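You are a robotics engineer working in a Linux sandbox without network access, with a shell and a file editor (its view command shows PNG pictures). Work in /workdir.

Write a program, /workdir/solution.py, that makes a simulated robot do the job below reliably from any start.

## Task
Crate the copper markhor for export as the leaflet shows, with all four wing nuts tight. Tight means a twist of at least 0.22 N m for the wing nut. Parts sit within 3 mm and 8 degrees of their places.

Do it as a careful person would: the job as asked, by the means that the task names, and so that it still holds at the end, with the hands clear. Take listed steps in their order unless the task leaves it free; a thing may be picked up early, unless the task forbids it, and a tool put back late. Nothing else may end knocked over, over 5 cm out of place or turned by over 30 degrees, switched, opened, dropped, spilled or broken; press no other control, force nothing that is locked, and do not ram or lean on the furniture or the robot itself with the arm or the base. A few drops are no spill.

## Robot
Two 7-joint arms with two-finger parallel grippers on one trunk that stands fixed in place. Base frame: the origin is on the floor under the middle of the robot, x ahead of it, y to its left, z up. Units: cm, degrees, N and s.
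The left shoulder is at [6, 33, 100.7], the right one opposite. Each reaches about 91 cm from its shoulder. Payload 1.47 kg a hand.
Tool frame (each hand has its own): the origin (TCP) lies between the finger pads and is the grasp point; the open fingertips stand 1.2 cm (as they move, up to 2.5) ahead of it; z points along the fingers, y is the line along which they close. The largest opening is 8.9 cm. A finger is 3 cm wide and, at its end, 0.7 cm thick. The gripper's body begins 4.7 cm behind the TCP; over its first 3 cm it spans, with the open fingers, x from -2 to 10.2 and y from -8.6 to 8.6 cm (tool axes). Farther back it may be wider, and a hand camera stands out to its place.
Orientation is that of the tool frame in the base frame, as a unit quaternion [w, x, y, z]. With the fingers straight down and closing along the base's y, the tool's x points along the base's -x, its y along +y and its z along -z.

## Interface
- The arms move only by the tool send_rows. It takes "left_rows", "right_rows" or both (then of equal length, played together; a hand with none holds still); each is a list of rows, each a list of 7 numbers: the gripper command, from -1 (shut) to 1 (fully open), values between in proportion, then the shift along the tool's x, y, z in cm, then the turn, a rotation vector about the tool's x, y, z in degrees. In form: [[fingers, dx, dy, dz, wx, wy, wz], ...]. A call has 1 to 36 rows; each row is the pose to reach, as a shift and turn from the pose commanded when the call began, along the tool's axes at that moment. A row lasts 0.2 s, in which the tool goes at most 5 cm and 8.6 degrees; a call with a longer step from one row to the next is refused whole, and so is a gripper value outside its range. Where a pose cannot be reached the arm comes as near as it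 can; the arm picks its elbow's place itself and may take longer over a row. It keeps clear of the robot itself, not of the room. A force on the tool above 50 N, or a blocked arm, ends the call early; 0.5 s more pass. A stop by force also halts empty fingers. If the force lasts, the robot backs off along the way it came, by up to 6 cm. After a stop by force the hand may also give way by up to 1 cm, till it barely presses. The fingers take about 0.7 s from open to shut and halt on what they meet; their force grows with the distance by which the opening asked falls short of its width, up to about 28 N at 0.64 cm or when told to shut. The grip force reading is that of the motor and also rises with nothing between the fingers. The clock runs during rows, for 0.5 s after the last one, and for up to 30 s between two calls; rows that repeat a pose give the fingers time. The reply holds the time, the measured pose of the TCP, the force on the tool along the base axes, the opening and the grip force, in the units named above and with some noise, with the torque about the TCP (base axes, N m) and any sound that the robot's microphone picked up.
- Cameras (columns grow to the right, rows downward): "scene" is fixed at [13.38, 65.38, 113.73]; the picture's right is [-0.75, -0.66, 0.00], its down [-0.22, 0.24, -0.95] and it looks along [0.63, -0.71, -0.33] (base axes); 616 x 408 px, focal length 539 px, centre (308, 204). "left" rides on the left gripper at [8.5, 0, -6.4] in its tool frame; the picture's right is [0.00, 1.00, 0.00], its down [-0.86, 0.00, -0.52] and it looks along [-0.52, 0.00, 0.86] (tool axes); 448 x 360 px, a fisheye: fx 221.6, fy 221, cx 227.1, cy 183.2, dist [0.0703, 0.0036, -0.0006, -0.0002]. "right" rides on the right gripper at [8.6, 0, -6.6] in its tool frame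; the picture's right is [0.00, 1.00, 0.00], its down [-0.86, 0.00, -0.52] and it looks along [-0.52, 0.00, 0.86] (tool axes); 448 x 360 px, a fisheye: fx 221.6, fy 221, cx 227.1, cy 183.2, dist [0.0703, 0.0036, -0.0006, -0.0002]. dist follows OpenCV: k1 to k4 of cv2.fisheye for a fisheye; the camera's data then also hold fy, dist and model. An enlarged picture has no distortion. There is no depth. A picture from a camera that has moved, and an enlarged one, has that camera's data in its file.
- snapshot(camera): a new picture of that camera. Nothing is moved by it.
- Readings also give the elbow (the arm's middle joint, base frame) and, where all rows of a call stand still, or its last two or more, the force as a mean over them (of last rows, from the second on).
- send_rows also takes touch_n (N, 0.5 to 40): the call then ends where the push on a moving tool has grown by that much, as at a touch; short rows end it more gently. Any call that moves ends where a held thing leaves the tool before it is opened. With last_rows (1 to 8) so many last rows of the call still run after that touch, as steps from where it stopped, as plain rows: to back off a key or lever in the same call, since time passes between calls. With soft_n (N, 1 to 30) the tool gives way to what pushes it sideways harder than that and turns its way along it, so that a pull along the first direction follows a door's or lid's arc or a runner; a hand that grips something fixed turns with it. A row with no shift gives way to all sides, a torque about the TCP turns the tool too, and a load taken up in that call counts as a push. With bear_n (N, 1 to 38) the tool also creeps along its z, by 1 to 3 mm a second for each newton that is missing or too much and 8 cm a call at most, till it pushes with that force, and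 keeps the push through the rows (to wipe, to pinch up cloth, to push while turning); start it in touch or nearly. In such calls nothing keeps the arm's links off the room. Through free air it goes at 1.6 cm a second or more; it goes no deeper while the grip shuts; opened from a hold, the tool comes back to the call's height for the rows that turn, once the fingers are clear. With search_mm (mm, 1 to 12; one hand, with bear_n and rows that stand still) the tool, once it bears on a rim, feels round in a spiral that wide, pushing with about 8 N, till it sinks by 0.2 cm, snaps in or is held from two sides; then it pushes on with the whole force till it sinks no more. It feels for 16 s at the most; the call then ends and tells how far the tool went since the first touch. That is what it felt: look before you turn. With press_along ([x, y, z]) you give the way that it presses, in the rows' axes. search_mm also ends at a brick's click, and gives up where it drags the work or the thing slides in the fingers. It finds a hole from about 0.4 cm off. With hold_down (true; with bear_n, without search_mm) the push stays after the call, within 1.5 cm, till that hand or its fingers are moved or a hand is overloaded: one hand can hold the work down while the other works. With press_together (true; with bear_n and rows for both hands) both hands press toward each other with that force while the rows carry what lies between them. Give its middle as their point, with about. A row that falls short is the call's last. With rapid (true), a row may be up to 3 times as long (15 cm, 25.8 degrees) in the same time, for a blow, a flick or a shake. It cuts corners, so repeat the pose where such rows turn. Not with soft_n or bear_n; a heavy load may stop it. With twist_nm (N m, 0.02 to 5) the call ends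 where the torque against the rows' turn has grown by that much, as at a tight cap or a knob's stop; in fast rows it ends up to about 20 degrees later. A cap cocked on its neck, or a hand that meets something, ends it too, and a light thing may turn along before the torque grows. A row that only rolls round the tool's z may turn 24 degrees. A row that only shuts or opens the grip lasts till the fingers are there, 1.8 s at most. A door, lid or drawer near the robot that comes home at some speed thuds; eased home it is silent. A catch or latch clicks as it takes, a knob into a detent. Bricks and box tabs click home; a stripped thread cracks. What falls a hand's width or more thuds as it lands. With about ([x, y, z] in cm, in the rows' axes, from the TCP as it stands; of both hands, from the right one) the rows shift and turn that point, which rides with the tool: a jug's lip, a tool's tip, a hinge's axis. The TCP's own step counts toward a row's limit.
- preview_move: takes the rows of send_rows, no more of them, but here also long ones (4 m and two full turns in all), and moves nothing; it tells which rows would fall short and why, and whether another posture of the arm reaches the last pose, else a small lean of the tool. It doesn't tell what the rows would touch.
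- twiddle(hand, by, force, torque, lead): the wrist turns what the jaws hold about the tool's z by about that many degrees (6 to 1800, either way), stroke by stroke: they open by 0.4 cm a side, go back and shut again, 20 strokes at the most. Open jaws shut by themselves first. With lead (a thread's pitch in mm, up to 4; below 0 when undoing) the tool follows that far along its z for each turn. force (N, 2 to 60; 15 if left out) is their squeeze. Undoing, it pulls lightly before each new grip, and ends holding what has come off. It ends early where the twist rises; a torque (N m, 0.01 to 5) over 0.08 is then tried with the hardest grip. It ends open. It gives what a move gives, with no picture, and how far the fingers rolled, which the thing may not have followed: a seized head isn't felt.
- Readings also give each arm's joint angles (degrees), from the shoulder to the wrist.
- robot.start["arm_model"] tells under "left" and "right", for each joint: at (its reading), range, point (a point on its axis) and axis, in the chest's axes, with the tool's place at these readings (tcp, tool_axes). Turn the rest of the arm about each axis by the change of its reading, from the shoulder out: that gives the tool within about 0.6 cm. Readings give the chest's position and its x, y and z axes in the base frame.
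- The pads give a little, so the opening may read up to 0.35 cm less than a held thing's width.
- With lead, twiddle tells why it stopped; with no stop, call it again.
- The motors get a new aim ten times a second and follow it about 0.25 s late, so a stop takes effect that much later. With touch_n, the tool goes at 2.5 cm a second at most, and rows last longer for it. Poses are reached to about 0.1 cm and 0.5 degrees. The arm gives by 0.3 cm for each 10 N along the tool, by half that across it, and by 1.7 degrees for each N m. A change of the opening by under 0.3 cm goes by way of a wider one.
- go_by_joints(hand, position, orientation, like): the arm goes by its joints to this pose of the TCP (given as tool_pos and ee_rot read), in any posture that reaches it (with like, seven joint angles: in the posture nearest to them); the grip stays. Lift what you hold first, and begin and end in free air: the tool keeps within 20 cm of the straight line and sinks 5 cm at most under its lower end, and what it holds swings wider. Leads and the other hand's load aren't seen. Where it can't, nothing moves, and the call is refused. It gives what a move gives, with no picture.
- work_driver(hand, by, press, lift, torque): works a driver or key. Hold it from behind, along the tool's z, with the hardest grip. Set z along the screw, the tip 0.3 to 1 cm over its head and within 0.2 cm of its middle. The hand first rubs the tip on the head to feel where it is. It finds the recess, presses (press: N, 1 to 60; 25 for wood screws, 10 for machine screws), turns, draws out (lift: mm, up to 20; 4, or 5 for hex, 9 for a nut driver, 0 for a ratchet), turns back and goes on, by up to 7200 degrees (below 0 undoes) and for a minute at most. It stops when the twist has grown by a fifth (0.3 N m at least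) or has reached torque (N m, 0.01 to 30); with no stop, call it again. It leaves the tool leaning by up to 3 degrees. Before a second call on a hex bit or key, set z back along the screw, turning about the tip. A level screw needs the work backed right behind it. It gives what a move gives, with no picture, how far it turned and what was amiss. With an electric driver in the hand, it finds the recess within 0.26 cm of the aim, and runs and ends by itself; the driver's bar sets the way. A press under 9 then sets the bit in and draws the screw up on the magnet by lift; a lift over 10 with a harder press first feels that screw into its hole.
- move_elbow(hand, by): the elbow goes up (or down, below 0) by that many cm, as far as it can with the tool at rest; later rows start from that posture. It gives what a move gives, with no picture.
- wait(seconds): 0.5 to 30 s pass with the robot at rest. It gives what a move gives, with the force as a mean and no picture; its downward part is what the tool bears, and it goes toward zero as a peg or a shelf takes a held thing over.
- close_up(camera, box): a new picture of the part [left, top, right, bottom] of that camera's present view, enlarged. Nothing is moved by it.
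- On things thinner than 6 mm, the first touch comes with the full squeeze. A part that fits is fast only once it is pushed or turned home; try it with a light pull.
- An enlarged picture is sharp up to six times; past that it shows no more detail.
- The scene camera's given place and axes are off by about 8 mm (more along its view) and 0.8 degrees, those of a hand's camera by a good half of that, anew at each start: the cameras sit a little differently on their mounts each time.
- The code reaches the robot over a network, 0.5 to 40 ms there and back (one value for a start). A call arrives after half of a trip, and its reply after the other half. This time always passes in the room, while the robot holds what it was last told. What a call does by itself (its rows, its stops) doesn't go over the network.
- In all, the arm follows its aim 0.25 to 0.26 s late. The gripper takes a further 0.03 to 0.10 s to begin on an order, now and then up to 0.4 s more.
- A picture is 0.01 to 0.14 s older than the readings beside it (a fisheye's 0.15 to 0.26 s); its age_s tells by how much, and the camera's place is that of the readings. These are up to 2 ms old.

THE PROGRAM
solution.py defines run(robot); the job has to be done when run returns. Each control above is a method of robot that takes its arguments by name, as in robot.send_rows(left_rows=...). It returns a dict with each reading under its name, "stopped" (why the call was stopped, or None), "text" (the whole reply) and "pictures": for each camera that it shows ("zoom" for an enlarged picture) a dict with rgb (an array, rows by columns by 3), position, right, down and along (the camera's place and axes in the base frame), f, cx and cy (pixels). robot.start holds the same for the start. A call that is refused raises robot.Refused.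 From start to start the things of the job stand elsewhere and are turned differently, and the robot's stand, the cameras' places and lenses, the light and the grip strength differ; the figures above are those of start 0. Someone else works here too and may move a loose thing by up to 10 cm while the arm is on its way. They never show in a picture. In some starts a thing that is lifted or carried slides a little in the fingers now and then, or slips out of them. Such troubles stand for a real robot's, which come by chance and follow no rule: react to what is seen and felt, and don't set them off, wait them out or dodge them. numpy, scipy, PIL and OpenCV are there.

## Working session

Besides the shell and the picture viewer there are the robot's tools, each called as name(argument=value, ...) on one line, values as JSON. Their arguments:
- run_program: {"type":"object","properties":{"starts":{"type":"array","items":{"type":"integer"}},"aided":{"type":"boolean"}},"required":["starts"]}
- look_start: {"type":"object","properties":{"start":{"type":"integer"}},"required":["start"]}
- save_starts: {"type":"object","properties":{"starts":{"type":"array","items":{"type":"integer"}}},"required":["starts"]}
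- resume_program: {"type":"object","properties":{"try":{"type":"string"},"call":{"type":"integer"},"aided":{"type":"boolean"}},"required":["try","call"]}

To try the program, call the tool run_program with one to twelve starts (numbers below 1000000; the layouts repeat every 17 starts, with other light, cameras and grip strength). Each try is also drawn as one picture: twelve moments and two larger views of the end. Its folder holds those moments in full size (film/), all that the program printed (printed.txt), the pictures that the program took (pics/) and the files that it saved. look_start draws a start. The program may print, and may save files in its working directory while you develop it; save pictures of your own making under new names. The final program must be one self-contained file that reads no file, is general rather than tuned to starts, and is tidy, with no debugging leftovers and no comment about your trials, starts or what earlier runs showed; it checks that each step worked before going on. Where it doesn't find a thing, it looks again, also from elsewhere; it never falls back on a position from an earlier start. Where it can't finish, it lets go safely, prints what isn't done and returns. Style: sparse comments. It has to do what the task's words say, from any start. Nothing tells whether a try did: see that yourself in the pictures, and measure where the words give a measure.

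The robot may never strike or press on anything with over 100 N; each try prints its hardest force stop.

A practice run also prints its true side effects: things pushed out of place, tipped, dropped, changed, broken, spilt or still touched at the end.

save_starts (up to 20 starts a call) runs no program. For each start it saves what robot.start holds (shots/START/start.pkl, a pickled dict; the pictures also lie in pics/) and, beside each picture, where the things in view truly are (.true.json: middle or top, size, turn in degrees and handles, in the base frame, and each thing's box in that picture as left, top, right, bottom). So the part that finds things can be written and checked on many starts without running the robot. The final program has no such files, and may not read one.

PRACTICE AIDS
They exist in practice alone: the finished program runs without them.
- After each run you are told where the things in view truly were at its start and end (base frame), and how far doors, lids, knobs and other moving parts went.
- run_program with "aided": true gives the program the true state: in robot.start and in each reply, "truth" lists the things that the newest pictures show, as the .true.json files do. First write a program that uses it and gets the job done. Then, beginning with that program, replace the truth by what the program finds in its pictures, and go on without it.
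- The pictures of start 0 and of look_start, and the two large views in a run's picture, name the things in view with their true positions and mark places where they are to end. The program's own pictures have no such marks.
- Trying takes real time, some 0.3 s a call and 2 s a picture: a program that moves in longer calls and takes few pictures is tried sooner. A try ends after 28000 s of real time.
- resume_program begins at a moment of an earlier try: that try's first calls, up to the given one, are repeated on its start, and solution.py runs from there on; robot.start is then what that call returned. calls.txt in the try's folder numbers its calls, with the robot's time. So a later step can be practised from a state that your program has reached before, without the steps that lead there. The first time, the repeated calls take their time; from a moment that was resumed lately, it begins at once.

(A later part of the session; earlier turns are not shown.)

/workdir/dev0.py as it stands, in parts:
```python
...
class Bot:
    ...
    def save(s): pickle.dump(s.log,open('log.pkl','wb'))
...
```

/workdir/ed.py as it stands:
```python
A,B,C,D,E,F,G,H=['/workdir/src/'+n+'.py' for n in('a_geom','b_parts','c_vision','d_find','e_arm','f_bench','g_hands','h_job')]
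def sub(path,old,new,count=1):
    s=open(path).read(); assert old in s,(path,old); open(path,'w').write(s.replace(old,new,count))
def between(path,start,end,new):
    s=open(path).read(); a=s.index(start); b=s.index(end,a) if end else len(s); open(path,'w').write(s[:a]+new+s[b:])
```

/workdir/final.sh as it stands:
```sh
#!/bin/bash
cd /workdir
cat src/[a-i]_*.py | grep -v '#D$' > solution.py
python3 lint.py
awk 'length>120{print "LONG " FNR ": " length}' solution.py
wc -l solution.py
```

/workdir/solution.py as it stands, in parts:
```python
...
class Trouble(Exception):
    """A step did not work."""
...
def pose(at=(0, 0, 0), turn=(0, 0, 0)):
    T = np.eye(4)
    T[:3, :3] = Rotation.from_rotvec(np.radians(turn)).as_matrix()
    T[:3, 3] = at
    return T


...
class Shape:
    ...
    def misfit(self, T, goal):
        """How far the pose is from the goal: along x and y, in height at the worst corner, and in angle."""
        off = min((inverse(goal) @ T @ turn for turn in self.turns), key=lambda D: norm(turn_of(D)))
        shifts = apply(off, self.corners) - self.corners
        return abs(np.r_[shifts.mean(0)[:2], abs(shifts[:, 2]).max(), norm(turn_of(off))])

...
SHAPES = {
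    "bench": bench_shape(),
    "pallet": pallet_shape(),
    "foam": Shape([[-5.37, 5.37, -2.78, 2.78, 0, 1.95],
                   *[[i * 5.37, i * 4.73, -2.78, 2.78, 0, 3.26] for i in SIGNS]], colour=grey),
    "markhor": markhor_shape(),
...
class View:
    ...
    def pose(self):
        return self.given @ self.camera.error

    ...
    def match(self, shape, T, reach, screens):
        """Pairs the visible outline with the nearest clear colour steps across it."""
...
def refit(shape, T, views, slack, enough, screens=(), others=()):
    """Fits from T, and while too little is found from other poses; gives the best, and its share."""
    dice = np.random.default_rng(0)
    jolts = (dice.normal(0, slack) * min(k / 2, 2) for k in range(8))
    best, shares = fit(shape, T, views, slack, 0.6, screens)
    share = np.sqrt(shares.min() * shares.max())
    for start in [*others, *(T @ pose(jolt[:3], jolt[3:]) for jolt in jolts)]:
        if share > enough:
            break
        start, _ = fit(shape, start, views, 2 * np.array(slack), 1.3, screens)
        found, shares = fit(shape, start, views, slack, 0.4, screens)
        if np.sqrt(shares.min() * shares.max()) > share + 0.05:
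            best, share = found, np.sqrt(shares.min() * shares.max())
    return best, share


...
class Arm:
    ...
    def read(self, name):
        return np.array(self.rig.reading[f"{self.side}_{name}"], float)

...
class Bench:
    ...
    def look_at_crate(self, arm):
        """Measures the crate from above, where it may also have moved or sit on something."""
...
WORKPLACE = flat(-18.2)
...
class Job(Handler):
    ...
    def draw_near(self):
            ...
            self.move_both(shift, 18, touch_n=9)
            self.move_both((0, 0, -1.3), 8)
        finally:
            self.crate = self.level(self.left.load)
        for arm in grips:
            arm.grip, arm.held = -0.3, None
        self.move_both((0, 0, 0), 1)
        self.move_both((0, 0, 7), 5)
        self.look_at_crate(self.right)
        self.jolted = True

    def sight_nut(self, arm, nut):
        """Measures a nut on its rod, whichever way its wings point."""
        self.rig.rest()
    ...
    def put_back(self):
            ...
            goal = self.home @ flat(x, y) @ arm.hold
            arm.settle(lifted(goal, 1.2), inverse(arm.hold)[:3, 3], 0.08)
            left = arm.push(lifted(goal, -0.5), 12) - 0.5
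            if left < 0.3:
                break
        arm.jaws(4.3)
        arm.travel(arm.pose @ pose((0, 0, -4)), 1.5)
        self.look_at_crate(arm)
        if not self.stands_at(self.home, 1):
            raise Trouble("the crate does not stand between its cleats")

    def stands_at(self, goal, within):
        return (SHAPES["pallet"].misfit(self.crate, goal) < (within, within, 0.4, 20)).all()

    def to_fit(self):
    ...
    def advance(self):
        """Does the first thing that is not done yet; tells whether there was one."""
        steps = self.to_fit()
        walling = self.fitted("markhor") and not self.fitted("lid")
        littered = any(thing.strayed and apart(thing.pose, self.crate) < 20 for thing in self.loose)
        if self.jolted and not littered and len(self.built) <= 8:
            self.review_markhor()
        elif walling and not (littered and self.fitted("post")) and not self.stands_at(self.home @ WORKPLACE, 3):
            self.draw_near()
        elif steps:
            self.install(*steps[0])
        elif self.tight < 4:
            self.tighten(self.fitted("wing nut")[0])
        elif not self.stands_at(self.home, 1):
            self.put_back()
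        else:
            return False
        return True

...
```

```bash
cd /workdir && cp -r src src_043 && python3 - <<'E'
from ed import *
sub(C,'''    """Fits from T, and while too little is found from other poses; gives the best, and its share."""''',
      '''    """Fits from T, in doubt from the other poses, failing that from random ones; gives the best, and its share."""''')
sub(C,'''    for start in [*others, *(T @ pose(jolt[:3], jolt[3:]) for jolt in jolts)]:
        if share > enough:
''','''    for index, start in enumerate([*others, *(T @ pose(jolt[:3], jolt[3:]) for jolt in jolts)]):
        if share > enough + 0.1 * (index < len(others)):
''')
sub(H,'''        self.look_at_crate(self.right)
        self.jolted = True
''','''        self.look_at_crate(self.right)
        self.jolted = True
        if not self.stands_near():
            raise Trouble("the pallet does not stand where it was put")
''')
sub(H,'''    def stands_at(self, goal, within):
        return (SHAPES["pallet"].misfit(self.crate, goal) < (within, within, 0.4, 20)).all()
''','''    def stands_near(self):
        return (SHAPES["pallet"].misfit(self.crate, self.home @ WORKPLACE)[:3] < (3, 3, 0.4)).all()

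    def stands_home(self):
        return (SHAPES["pallet"].misfit(self.crate, self.home) < (1, 1, 0.4, 20)).all()
''')
sub(H,'self.stands_at(self.home @ WORKPLACE, 3)','self.stands_near()')
sub(H,'self.stands_at(self.home, 1)','self.stands_home()',9)
E
./final.sh && python3 unused.py; grep -n "stands_" solution.py; diff final_043.py solution.py | grep -c '^[<>]'
(timeout 60 python3 tmp/rp2.py 402 > tmp/o1.txt 2>&1 & timeout 60 python3 tmp/rp2.py 411 > tmp/o2.txt 2>&1; wait); grep -h "==>" tmp/o1.txt tmp/o2.txt | tr -s ' '
python3 - <<'E'
import glob,re,numpy as np
from collections import defaultdict
EN={'markhor':.47,'foam':.55,'lid':.55}
D=defaultdict(lambda:[0,0,0])
for f in sorted(glob.glob('runs/039_*/notes.txt')+glob.glob('runs/040_*/notes.txt')):
    L=open(f).read().split('\n')
    for i,l in enumerate(L):
        m=re.match(r'(\d+) sight ([a-z ]+) ([\d.]+) <',l)
        if m and m[2]!='wing nut' and 'shares' in L[i-1]:
            s=np.array(L[i-1].split('[')[1].strip(' ]').split(),float); s=np.sqrt(s.min()*s.max()); e=EN.get(m[2],.7)
            D[m[2]][int(s>e)+int(s>e+.1)]+=1
print(dict(D))
from PIL import Image, ImageDraw
ns=[400,401,403,404,405,406,407,408,409,410,411]
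print(sorted(glob.glob('runs/043_start400/film/*')))
M=Image.new('RGB',(4*400,3*330))
for k,n in enumerate(ns):
    f=sorted(glob.glob(f'runs/043_start{n}/film/*'))[-1]; im=Image.open(f).convert('RGB'); w,h=im.size
    im=im.crop((int(.24*w),int(.26*h),int(.62*w),int(.73*h))).resize((400,330),Image.LANCZOS); ImageDraw.Draw(im).text((4,4),str(n),fill=(255,255,0)); M.paste(im,(k%4*400,k//4*330))
M.save('tmp/ends.png')
E
```

```text
1905 solution.py
1706:        if not self.stands_near():
1821:        if not self.stands_home():
1824:    def stands_near(self):
1827:    def stands_home(self):
1840:        elif walling and not (littered and self.fitted("post")) and not self.stands_near():
1846:        elif not self.stands_home():
1893:        if self.home is not None and not self.stands_home():
23
402 458 13 short [0.73 0.52] [95, 106] <[ 0.69 -0.23 -0.39]|[-0.6 1.4 -0.2]> ==> 0.67 [67, 82] <[-1.16 0.56 0.19]|[1.2 4.9 1.8]>
402 478 10 long [0.8 0.55] [142, 129] <[ 1. -0.04 0.71]|[-1.1 0.4 0.3]> ==> 0.89 [137, 190] <[ 0.81 0.1 -0.87]|[ 0.5 -15.3 -0. ]>
411 510 9 short [0.68 0.72] [172, 153] <[0.01 0.14 0.03]|[ 0.1 -0.8 -1. ]> ==> 0.78 [171, 153] <[0.03 0.17 0.02]|[ 0.5 -0.9 -1.2]>
411 526 13 short [0.84 0.46] [87, 112] <[-0.87 0.06 -0.24]|[0.9 0.6 0.2]> ==> 0.69 [102, 110] <[ 0.93 0.06 -0.3 ]|[ 1. -2.1 0.3]>
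{'foam': [0, 5, 53], 'markhor': [0, 35, 45], 'post': [0, 0, 184], 'long slat': [4, 10, 302], 'short slat': [4, 9, 295], 'lid': [2, 36, 33]}
['runs/043_start400/film/00_0s.png', 'runs/043_start400/film/01_48s.png', 'runs/043_start400/film/02_99s.png', 'runs/043_start400/film/03_156s.png', 'runs/043_start400/film/04_257s.png', 'runs/043_start400/film/05_406s.png', 'runs/043_start400/film/06_629s.png', 'runs/043_start400/film/07_774s.png', 'runs/043_start400/film/08_958s.png', 'runs/043_start400/film/09_1178s.png', 'runs/043_start400/film/10_1450s.png', 'runs/043_start400/film/11_1760s.png']
```

View /workdir/tmp/ends.png

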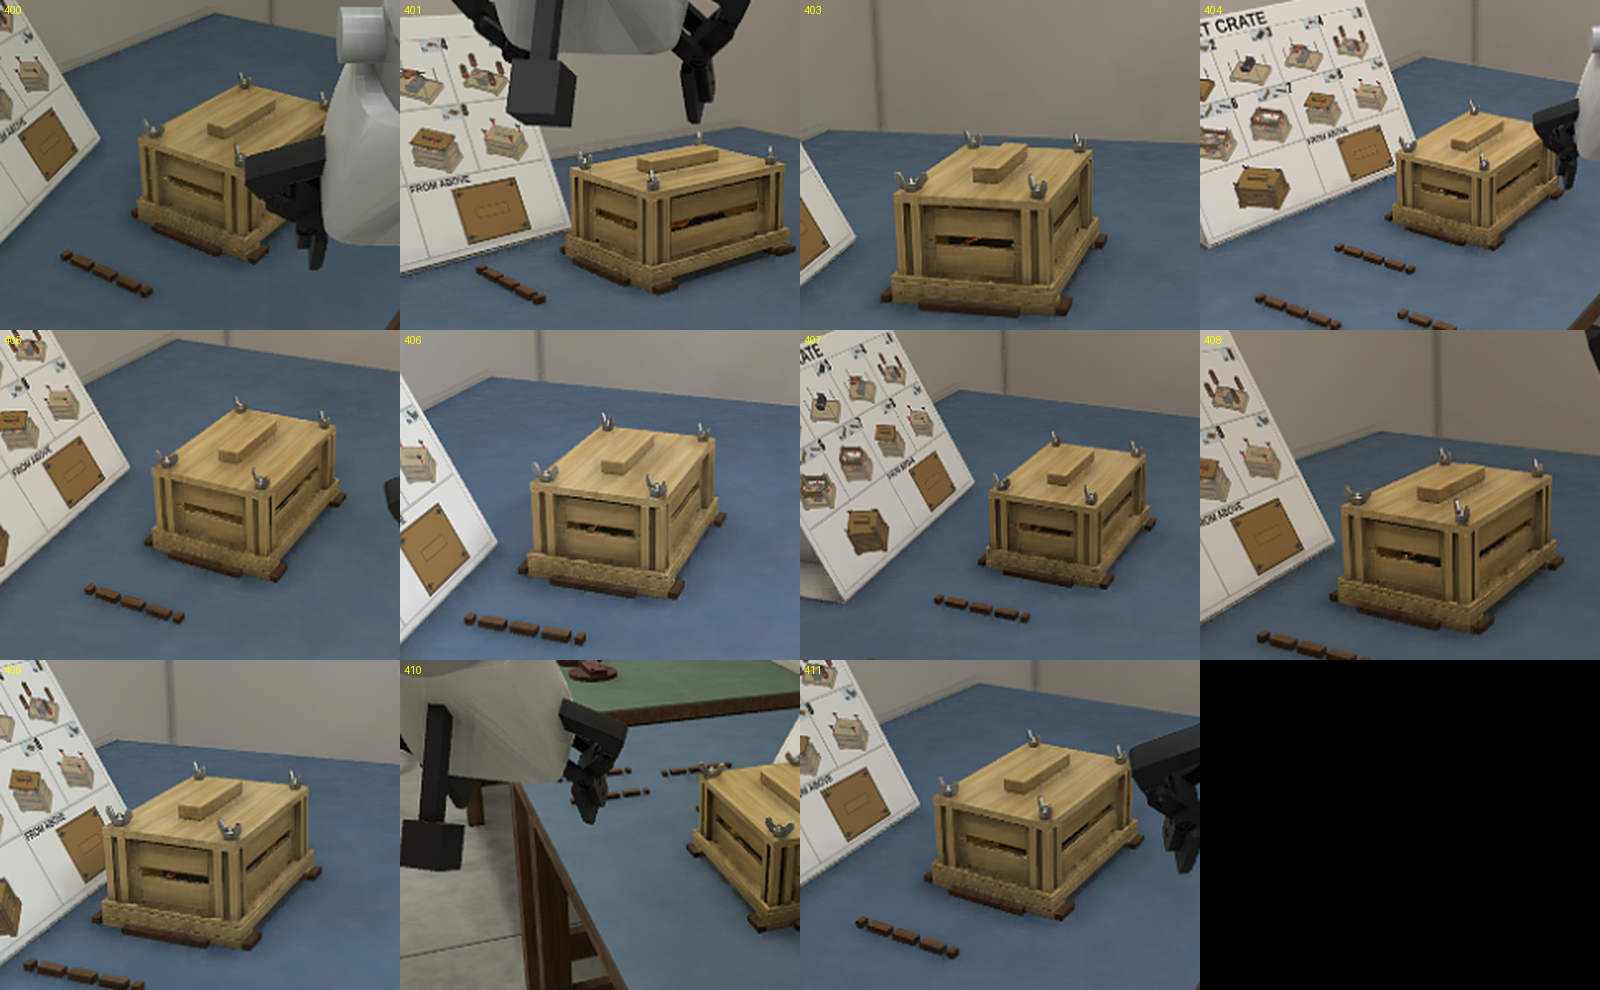

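```bash
cd /workdir && python3 - <<'E'
from ed import *
sub(C,'''    """Fits from T, in doubt from the other poses, failing that from random ones; gives the best, and its share."""''',
      '''    """Fits from T, failing that from all the other poses, then from random ones; gives the best, and its share."""''')
sub(C,'''    for index, start in enumerate([*others, *(T @ pose(jolt[:3], jolt[3:]) for jolt in jolts)]):
        if share > enough + 0.1 * (index < len(others)):
''','''    if share > enough:
        return best, share
    for index, start in enumerate([*others, *(T @ pose(jolt[:3], jolt[3:]) for jolt in jolts)]):
        if share > enough and index >= len(others):
''')
E
./final.sh && python3 unused.py; diff final_043.py solution.py; timeout 60 python3 tmp/rp2.py 402 | grep " 478 " | tr -s ' '; python3 -c "import solution"; cp solution.py final_044.py
```

```text
1907 solution.py
484c484
<     """Fits from T, and while too little is found from other poses; gives the best, and its share."""
---
>     """Fits from T, failing that from all the other poses, then from random ones; gives the best, and its share."""
489,490c489,492
<     for start in [*others, *(T @ pose(jolt[:3], jolt[3:]) for jolt in jolts)]:
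<         if share > enough:
---
>     if share > enough:
>         return best, share
>     for index, start in enumerate([*others, *(T @ pose(jolt[:3], jolt[3:]) for jolt in jolts)]):
>         if share > enough and index >= len(others):
1705a1708,1709
>         if not self.stands_near():
>             raise Trouble("the pallet does not stand where it was put")
1819c1823
<         if not self.stands_at(self.home, 1):
---
>         if not self.stands_home():
1822,1823c1826,1830
<     def stands_at(self, goal, within):
<         return (SHAPES["pallet"].misfit(self.crate, goal) < (within, within, 0.4, 20)).all()
---
>     def stands_near(self):
>         return (SHAPES["pallet"].misfit(self.crate, self.home @ WORKPLACE)[:3] < (3, 3, 0.4)).all()
> 
>     def stands_home(self):
>         return (SHAPES["pallet"].misfit(self.crate, self.home) < (1, 1, 0.4, 20)).all()
1835c1842
<         elif walling and not (littered and self.fitted("post")) and not self.stands_at(self.home @ WORKPLACE, 3):
---
>         elif walling and not (littered and self.fitted("post")) and not self.stands_near():
1841c1848
<         elif not self.stands_at(self.home, 1):
---
>         elif not self.stands_home():
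1888c1895
<         if self.home is not None and not self.stands_at(self.home, 1):
---
>         if self.home is not None and not self.stands_home():
402 478 10 long [0.8 0.55] [142, 129] <[ 1. -0.04 0.71]|[-1.1 0.4 0.3]> ==> 0.89 [137, 190] <[ 0.81 0.1 -0.87]|[ 0.5 -15.3 -0. ]>
```

run_program(starts=[412,413,414,415])

```text
start 412: the program ran to its end; ended at 1818 s after 1511 calls; force stops 0; side effects: none; picture: runs/046_start412/film.png
truly, at the start (base frame, cm): foam bed middle [56.7, 8.8, 75.6], turned -85.0 degrees; copper markhor miniature middle [55.9, -10.6, 76.0], turned -1.0 degrees; grooved post middle [56.3, 19.8, 77.7], turned -80.0 degrees; grooved post middle [63.1, 22.5, 77.7], turned -107.0 degrees; grooved post middle [70.0, 11.5, 77.7], turned -121.0 degrees; grooved post middle [65.3, 17.0, 77.7], turned -82.0 degrees; long slat middle [71.3, 27.9, 75.8], turned -77.0 degrees; long slat middle [90.6, 12.7, 75.8], turned -114.0 degrees; long slat middle [77.5, 27.2, 75.8], turned -85.0 degrees; long slat middle [84.1, 23.9, 75.8], turned -90.0 degrees; short slat middle [56.0, 31.5, 75.8], turned -90.0 degrees; short slat middle [59.5, 31.5, 75.8], turned -90.0 degrees; short slat middle [63.0, 31.5, 75.8], turned -90.0 degrees; short slat middle [66.5, 31.5, 75.8], turned -90.0 degrees; crate lid middle [74.0, -33.8, 75.2], turned -95.0 degrees; wing nut middle [57.0, -26.5, 74.9], turned -93.0 degrees
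truly, at the end (base frame, cm): foam bed middle [75.4, -5.0, 77.8], turned -89.0 degrees; copper markhor miniature middle [75.4, -5.5, 79.6], turned 0.0 degrees; grooved post middle [69.1, 4.3, 79.9], turned -90.0 degrees; grooved post middle [69.1, -14.5, 79.9], turned -180.0 degrees; grooved post middle [81.9, 4.5, 79.9], turned -90.0 degrees; grooved post middle [81.9, -14.4, 79.9], turned 1.0 degrees; long slat middle [69.1, -5.0, 78.0], turned -90.0 degrees; long slat middle [81.9, -4.9, 78.0], turned 90.0 degrees; long slat middle [69.1, -5.1, 81.7], turned 90.0 degrees; long slat middle [81.9, -4.9, 81.7], turned -90.0 degrees; short slat middle [75.6, -14.4, 78.0], turned -180.0 degrees; short slat middle [75.5, 4.4, 78.0], turned 0.0 degrees; short slat middle [75.5, -14.5, 81.7], turned -180.0 degrees; short slat middle [75.4, 4.4, 81.7], turned 1.0 degrees; crate lid middle [75.6, -5.0, 84.8], turned -90.0 degrees; wing nut middle [69.1, -14.4, 85.3], turned -44.0 degrees
Setback: the post slipped out of the left hand.
Setback: the long slat slipped out of the left hand.
The markhor is crated and all four wing nuts are tight.

start 413: the program ran to its end; ended at 1684 s after 1405 calls; force stops 0; side effects: none; picture: runs/046_start413/film.png
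truly, at the start (base frame, cm): foam bed middle [57.2, 6.2, 75.6], turned -102.0 degrees; copper markhor miniature middle [57.0, -11.3, 76.0], turned 11.0 degrees; grooved post middle [55.2, 21.8, 77.7], turned -93.0 degrees; grooved post middle [63.1, 19.2, 77.7], turned -105.0 degrees; grooved post middle [54.9, 17.4, 77.7], turned -103.0 degrees; grooved post middle [72.9, 10.2, 77.7], turned -95.0 degrees; long slat middle [71.8, 22.0, 75.8], turned -111.0 degrees; long slat middle [77.0, 25.0, 75.8], turned -90.0 degrees; long slat middle [80.5, 25.0, 75.8], turned -90.0 degrees; long slat middle [84.0, 25.0, 75.8], turned -90.0 degrees; short slat middle [56.0, 31.5, 75.8], turned -90.0 degrees; short slat middle [59.5, 31.5, 75.8], turned -90.0 degrees; short slat middle [63.0, 31.5, 75.8], turned -90.0 degrees; short slat middle [66.5, 31.5, 75.8], turned -90.0 degrees; crate lid middle [76.1, -31.5, 75.2], turned -84.0 degrees; wing nut middle [63.5, -26.0, 74.9], turned -71.0 degrees
truly, at the end (base frame, cm): foam bed middle [75.5, -5.0, 77.8], turned -90.0 degrees; copper markhor miniature middle [75.3, -5.7, 79.6], turned 0.0 degrees; grooved post middle [69.1, -14.4, 79.9], turned 179.0 degrees; grooved post middle [69.2, 4.4, 79.9], turned -89.0 degrees; grooved post middle [81.9, -14.4, 79.9], turned 1.0 degrees; grooved post middle [81.9, 4.4, 79.9], turned -89.0 degrees; long slat middle [69.1, -5.0, 78.0], turned -90.0 degrees; long slat middle [81.9, -5.0, 78.0], turned -90.0 degrees; long slat middle [69.1, -5.0, 81.7], turned 90.0 degrees; long slat middle [81.9, -5.0, 81.7], turned -90.0 degrees; short slat middle [75.5, -14.4, 78.0], turned -180.0 degrees; short slat middle [75.5, 4.4, 78.0], turned 0.0 degrees; short slat middle [75.5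, -14.5, 81.7], turned -180.0 degrees; short slat middle [75.5, 4.4, 81.7], turned 0.0 degrees; crate lid middle [75.5, -4.9, 84.8], turned 90.0 degrees; wing nut middle [81.9, 4.4, 85.3], turned -7.0 degrees
The markhor is crated and all four wing nuts are tight.

start 414: the program ran to its end; ended at 1812 s after 1479 calls; force stops 0; side effects: none; picture: runs/046_start414/film.png
truly, at the start (base frame, cm): foam bed middle [57.8, 5.7, 75.6], turned -85.0 degrees; copper markhor miniature middle [59.3, -12.6, 76.0], turned 8.0 degrees; grooved post middle [53.8, 18.7, 77.7], turned -113.0 degrees; grooved post middle [52.6, 13.8, 77.7], turned -78.0 degrees; grooved post middle [68.5, 19.8, 77.7], turned -98.0 degrees; grooved post middle [66.0, 13.4, 77.7], turned -87.0 degrees; long slat middle [72.0, 22.5, 75.8], turned -91.0 degrees; long slat middle [87.9, 24.6, 75.8], turned -83.0 degrees; long slat middle [76.3, 26.8, 75.8], turned -96.0 degrees; long slat middle [92.5, 24.2, 75.8], turned -100.0 degrees; short slat middle [56.0, 31.5, 75.8], turned -90.0 degrees; short slat middle [59.5, 31.5, 75.8], turned -90.0 degrees; short slat middle [63.0, 31.5, 75.8], turned -90.0 degrees; short slat middle [66.5, 31.5, 75.8], turned -90.0 degrees; crate lid middle [73.4, -37.1, 75.2], turned -96.0 degrees; wing nut middle [58.7, -26.1, 74.9], turned -63.0 degrees
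truly, at the end (base frame, cm): foam bed middle [75.4, -5.0, 77.8], turned 90.0 degrees; copper markhor miniature middle [75.2, -5.5, 79.6], turned -1.0 degrees; grooved post middle [69.1, 4.4, 79.9], turned -88.0 degrees; grooved post middle [81.9, 4.3, 79.9], turned -1.0 degrees; grooved post middle [69.0, -14.4, 79.9], turned 177.0 degrees; grooved post middle [81.8, -14.5, 79.9], turned -89.0 degrees; long slat middle [69.1, -5.0, 78.0], turned -90.0 degrees; long slat middle [69.1, -5.0, 81.7], turned 90.0 degrees; long slat middle [81.8, -5.0, 78.0], turned -90.0 degrees; long slat middle [81.8, -5.0, 81.7], turned 90.0 degrees; short slat middle [75.4, -14.5, 78.0], turned 180.0 degrees; short slat middle [75.5, 4.4, 78.0], turned -1.0 degrees; short slat middle [75.4, -14.5, 81.7], turned 180.0 degrees; short slat middle [75.5, 4.4, 81.7], turned 0.0 degrees; crate lid middle [75.5, -5.0, 84.8], turned -90.0 degrees; wing nut middle [68.9, -14.4, 85.3], turned -53.0 degrees
Setback: the foam is not where it was.
The markhor is crated and all four wing nuts are tight.

start 415: the program ran to its end; ended at 1736 s after 1418 calls; force stops 0; side effects: none; picture: runs/046_start415/film.png
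truly, at the start (base frame, cm): foam bed middle [57.3, 2.9, 75.6], turned -102.0 degrees; copper markhor miniature middle [59.5, -12.2, 76.0], turned -10.0 degrees; grooved post middle [55.6, 20.3, 77.7], turned -108.0 degrees; grooved post middle [71.7, 10.3, 77.7], turned -105.0 degrees; grooved post middle [53.1, 15.0, 77.7], turned -85.0 degrees; grooved post middle [65.8, 11.1, 77.7], turned -85.0 degrees; long slat middle [71.4, 22.5, 75.8], turned -105.0 degrees; long slat middle [77.0, 25.0, 75.8], turned -90.0 degrees; long slat middle [80.1, 20.3, 75.8], turned -83.0 degrees; long slat middle [84.0, 25.0, 75.8], turned -90.0 degrees; short slat middle [56.0, 31.5, 75.8], turned -90.0 degrees; short slat middle [59.5, 31.5, 75.8], turned -90.0 degrees; short slat middle [63.0, 31.5, 75.8], turned -90.0 degrees; short slat middle [66.5, 31.5, 75.8], turned -90.0 degrees; crate lid middle [77.7, -34.8, 75.2], turned -83.0 degrees; wing nut middle [54.5, -25.5, 74.9], turned -56.0 degrees
truly, at the end (base frame, cm): foam bed middle [75.4, -5.0, 77.8], turned -89.0 degrees; copper markhor miniature middle [75.4, -5.5, 79.6], turned 1.0 degrees; grooved post middle [69.2, -14.5, 79.9], turned -180.0 degrees; grooved post middle [69.0, 4.3, 79.9], turned -90.0 degrees; grooved post middle [82.0, -14.3, 79.9], turned -89.0 degrees; grooved post middle [81.8, 4.4, 79.9], turned -85.0 degrees; long slat middle [69.1, -5.1, 78.0], turned 91.0 degrees; long slat middle [69.1, -5.1, 81.7], turned 91.0 degrees; long slat middle [81.9, -5.0, 78.0], turned 90.0 degrees; long slat middle [81.9, -5.0, 81.7], turned -90.0 degrees; short slat middle [75.6, -14.4, 78.0], turned -179.0 degrees; short slat middle [75.4, 4.4, 78.0], turned 0.0 degrees; short slat middle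 [75.6, -14.4, 81.7], turned -179.0 degrees; short slat middle [75.4, 4.3, 81.7], turned 0.0 degrees; crate lid middle [75.5, -5.0, 84.8], turned -90.0 degrees; wing nut middle [69.1, -14.4, 85.3], turned -50.0 degrees
The markhor is crated and all four wing nuts are tight.
```

```bash
cd /workdir && cmp solution.py runs/046_start412/solution.py && echo same && python3 - <<'E'
from PIL import Image
M=Image.new('RGB',(1280,1600))
for k,n in enumerate((412,413,414,415)):
    M.paste(Image.open(f'runs/046_start{n}/film.png').convert('RGB').crop((0,600,1280,1000)),(0,400*k))
M.save('tmp/ends2.png')
E
```

```text
same
```

View /workdir/tmp/ends2.png

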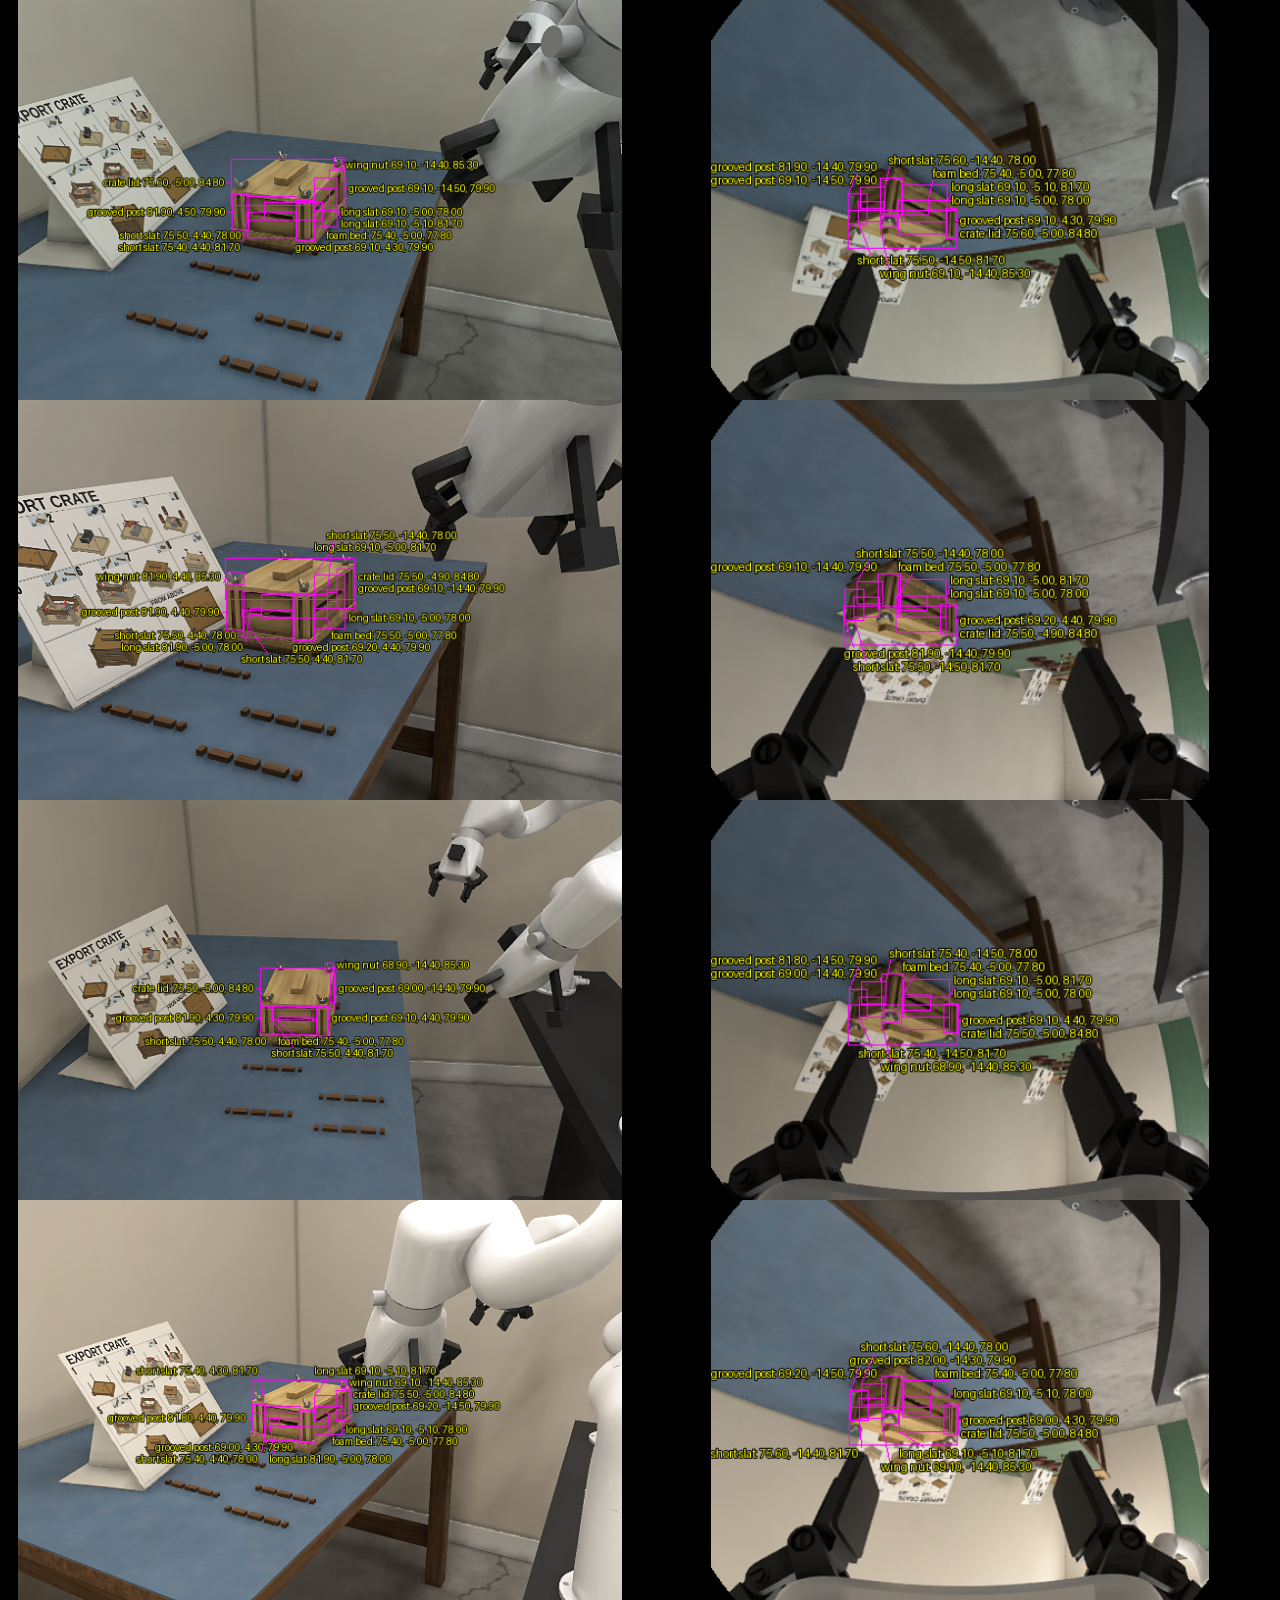

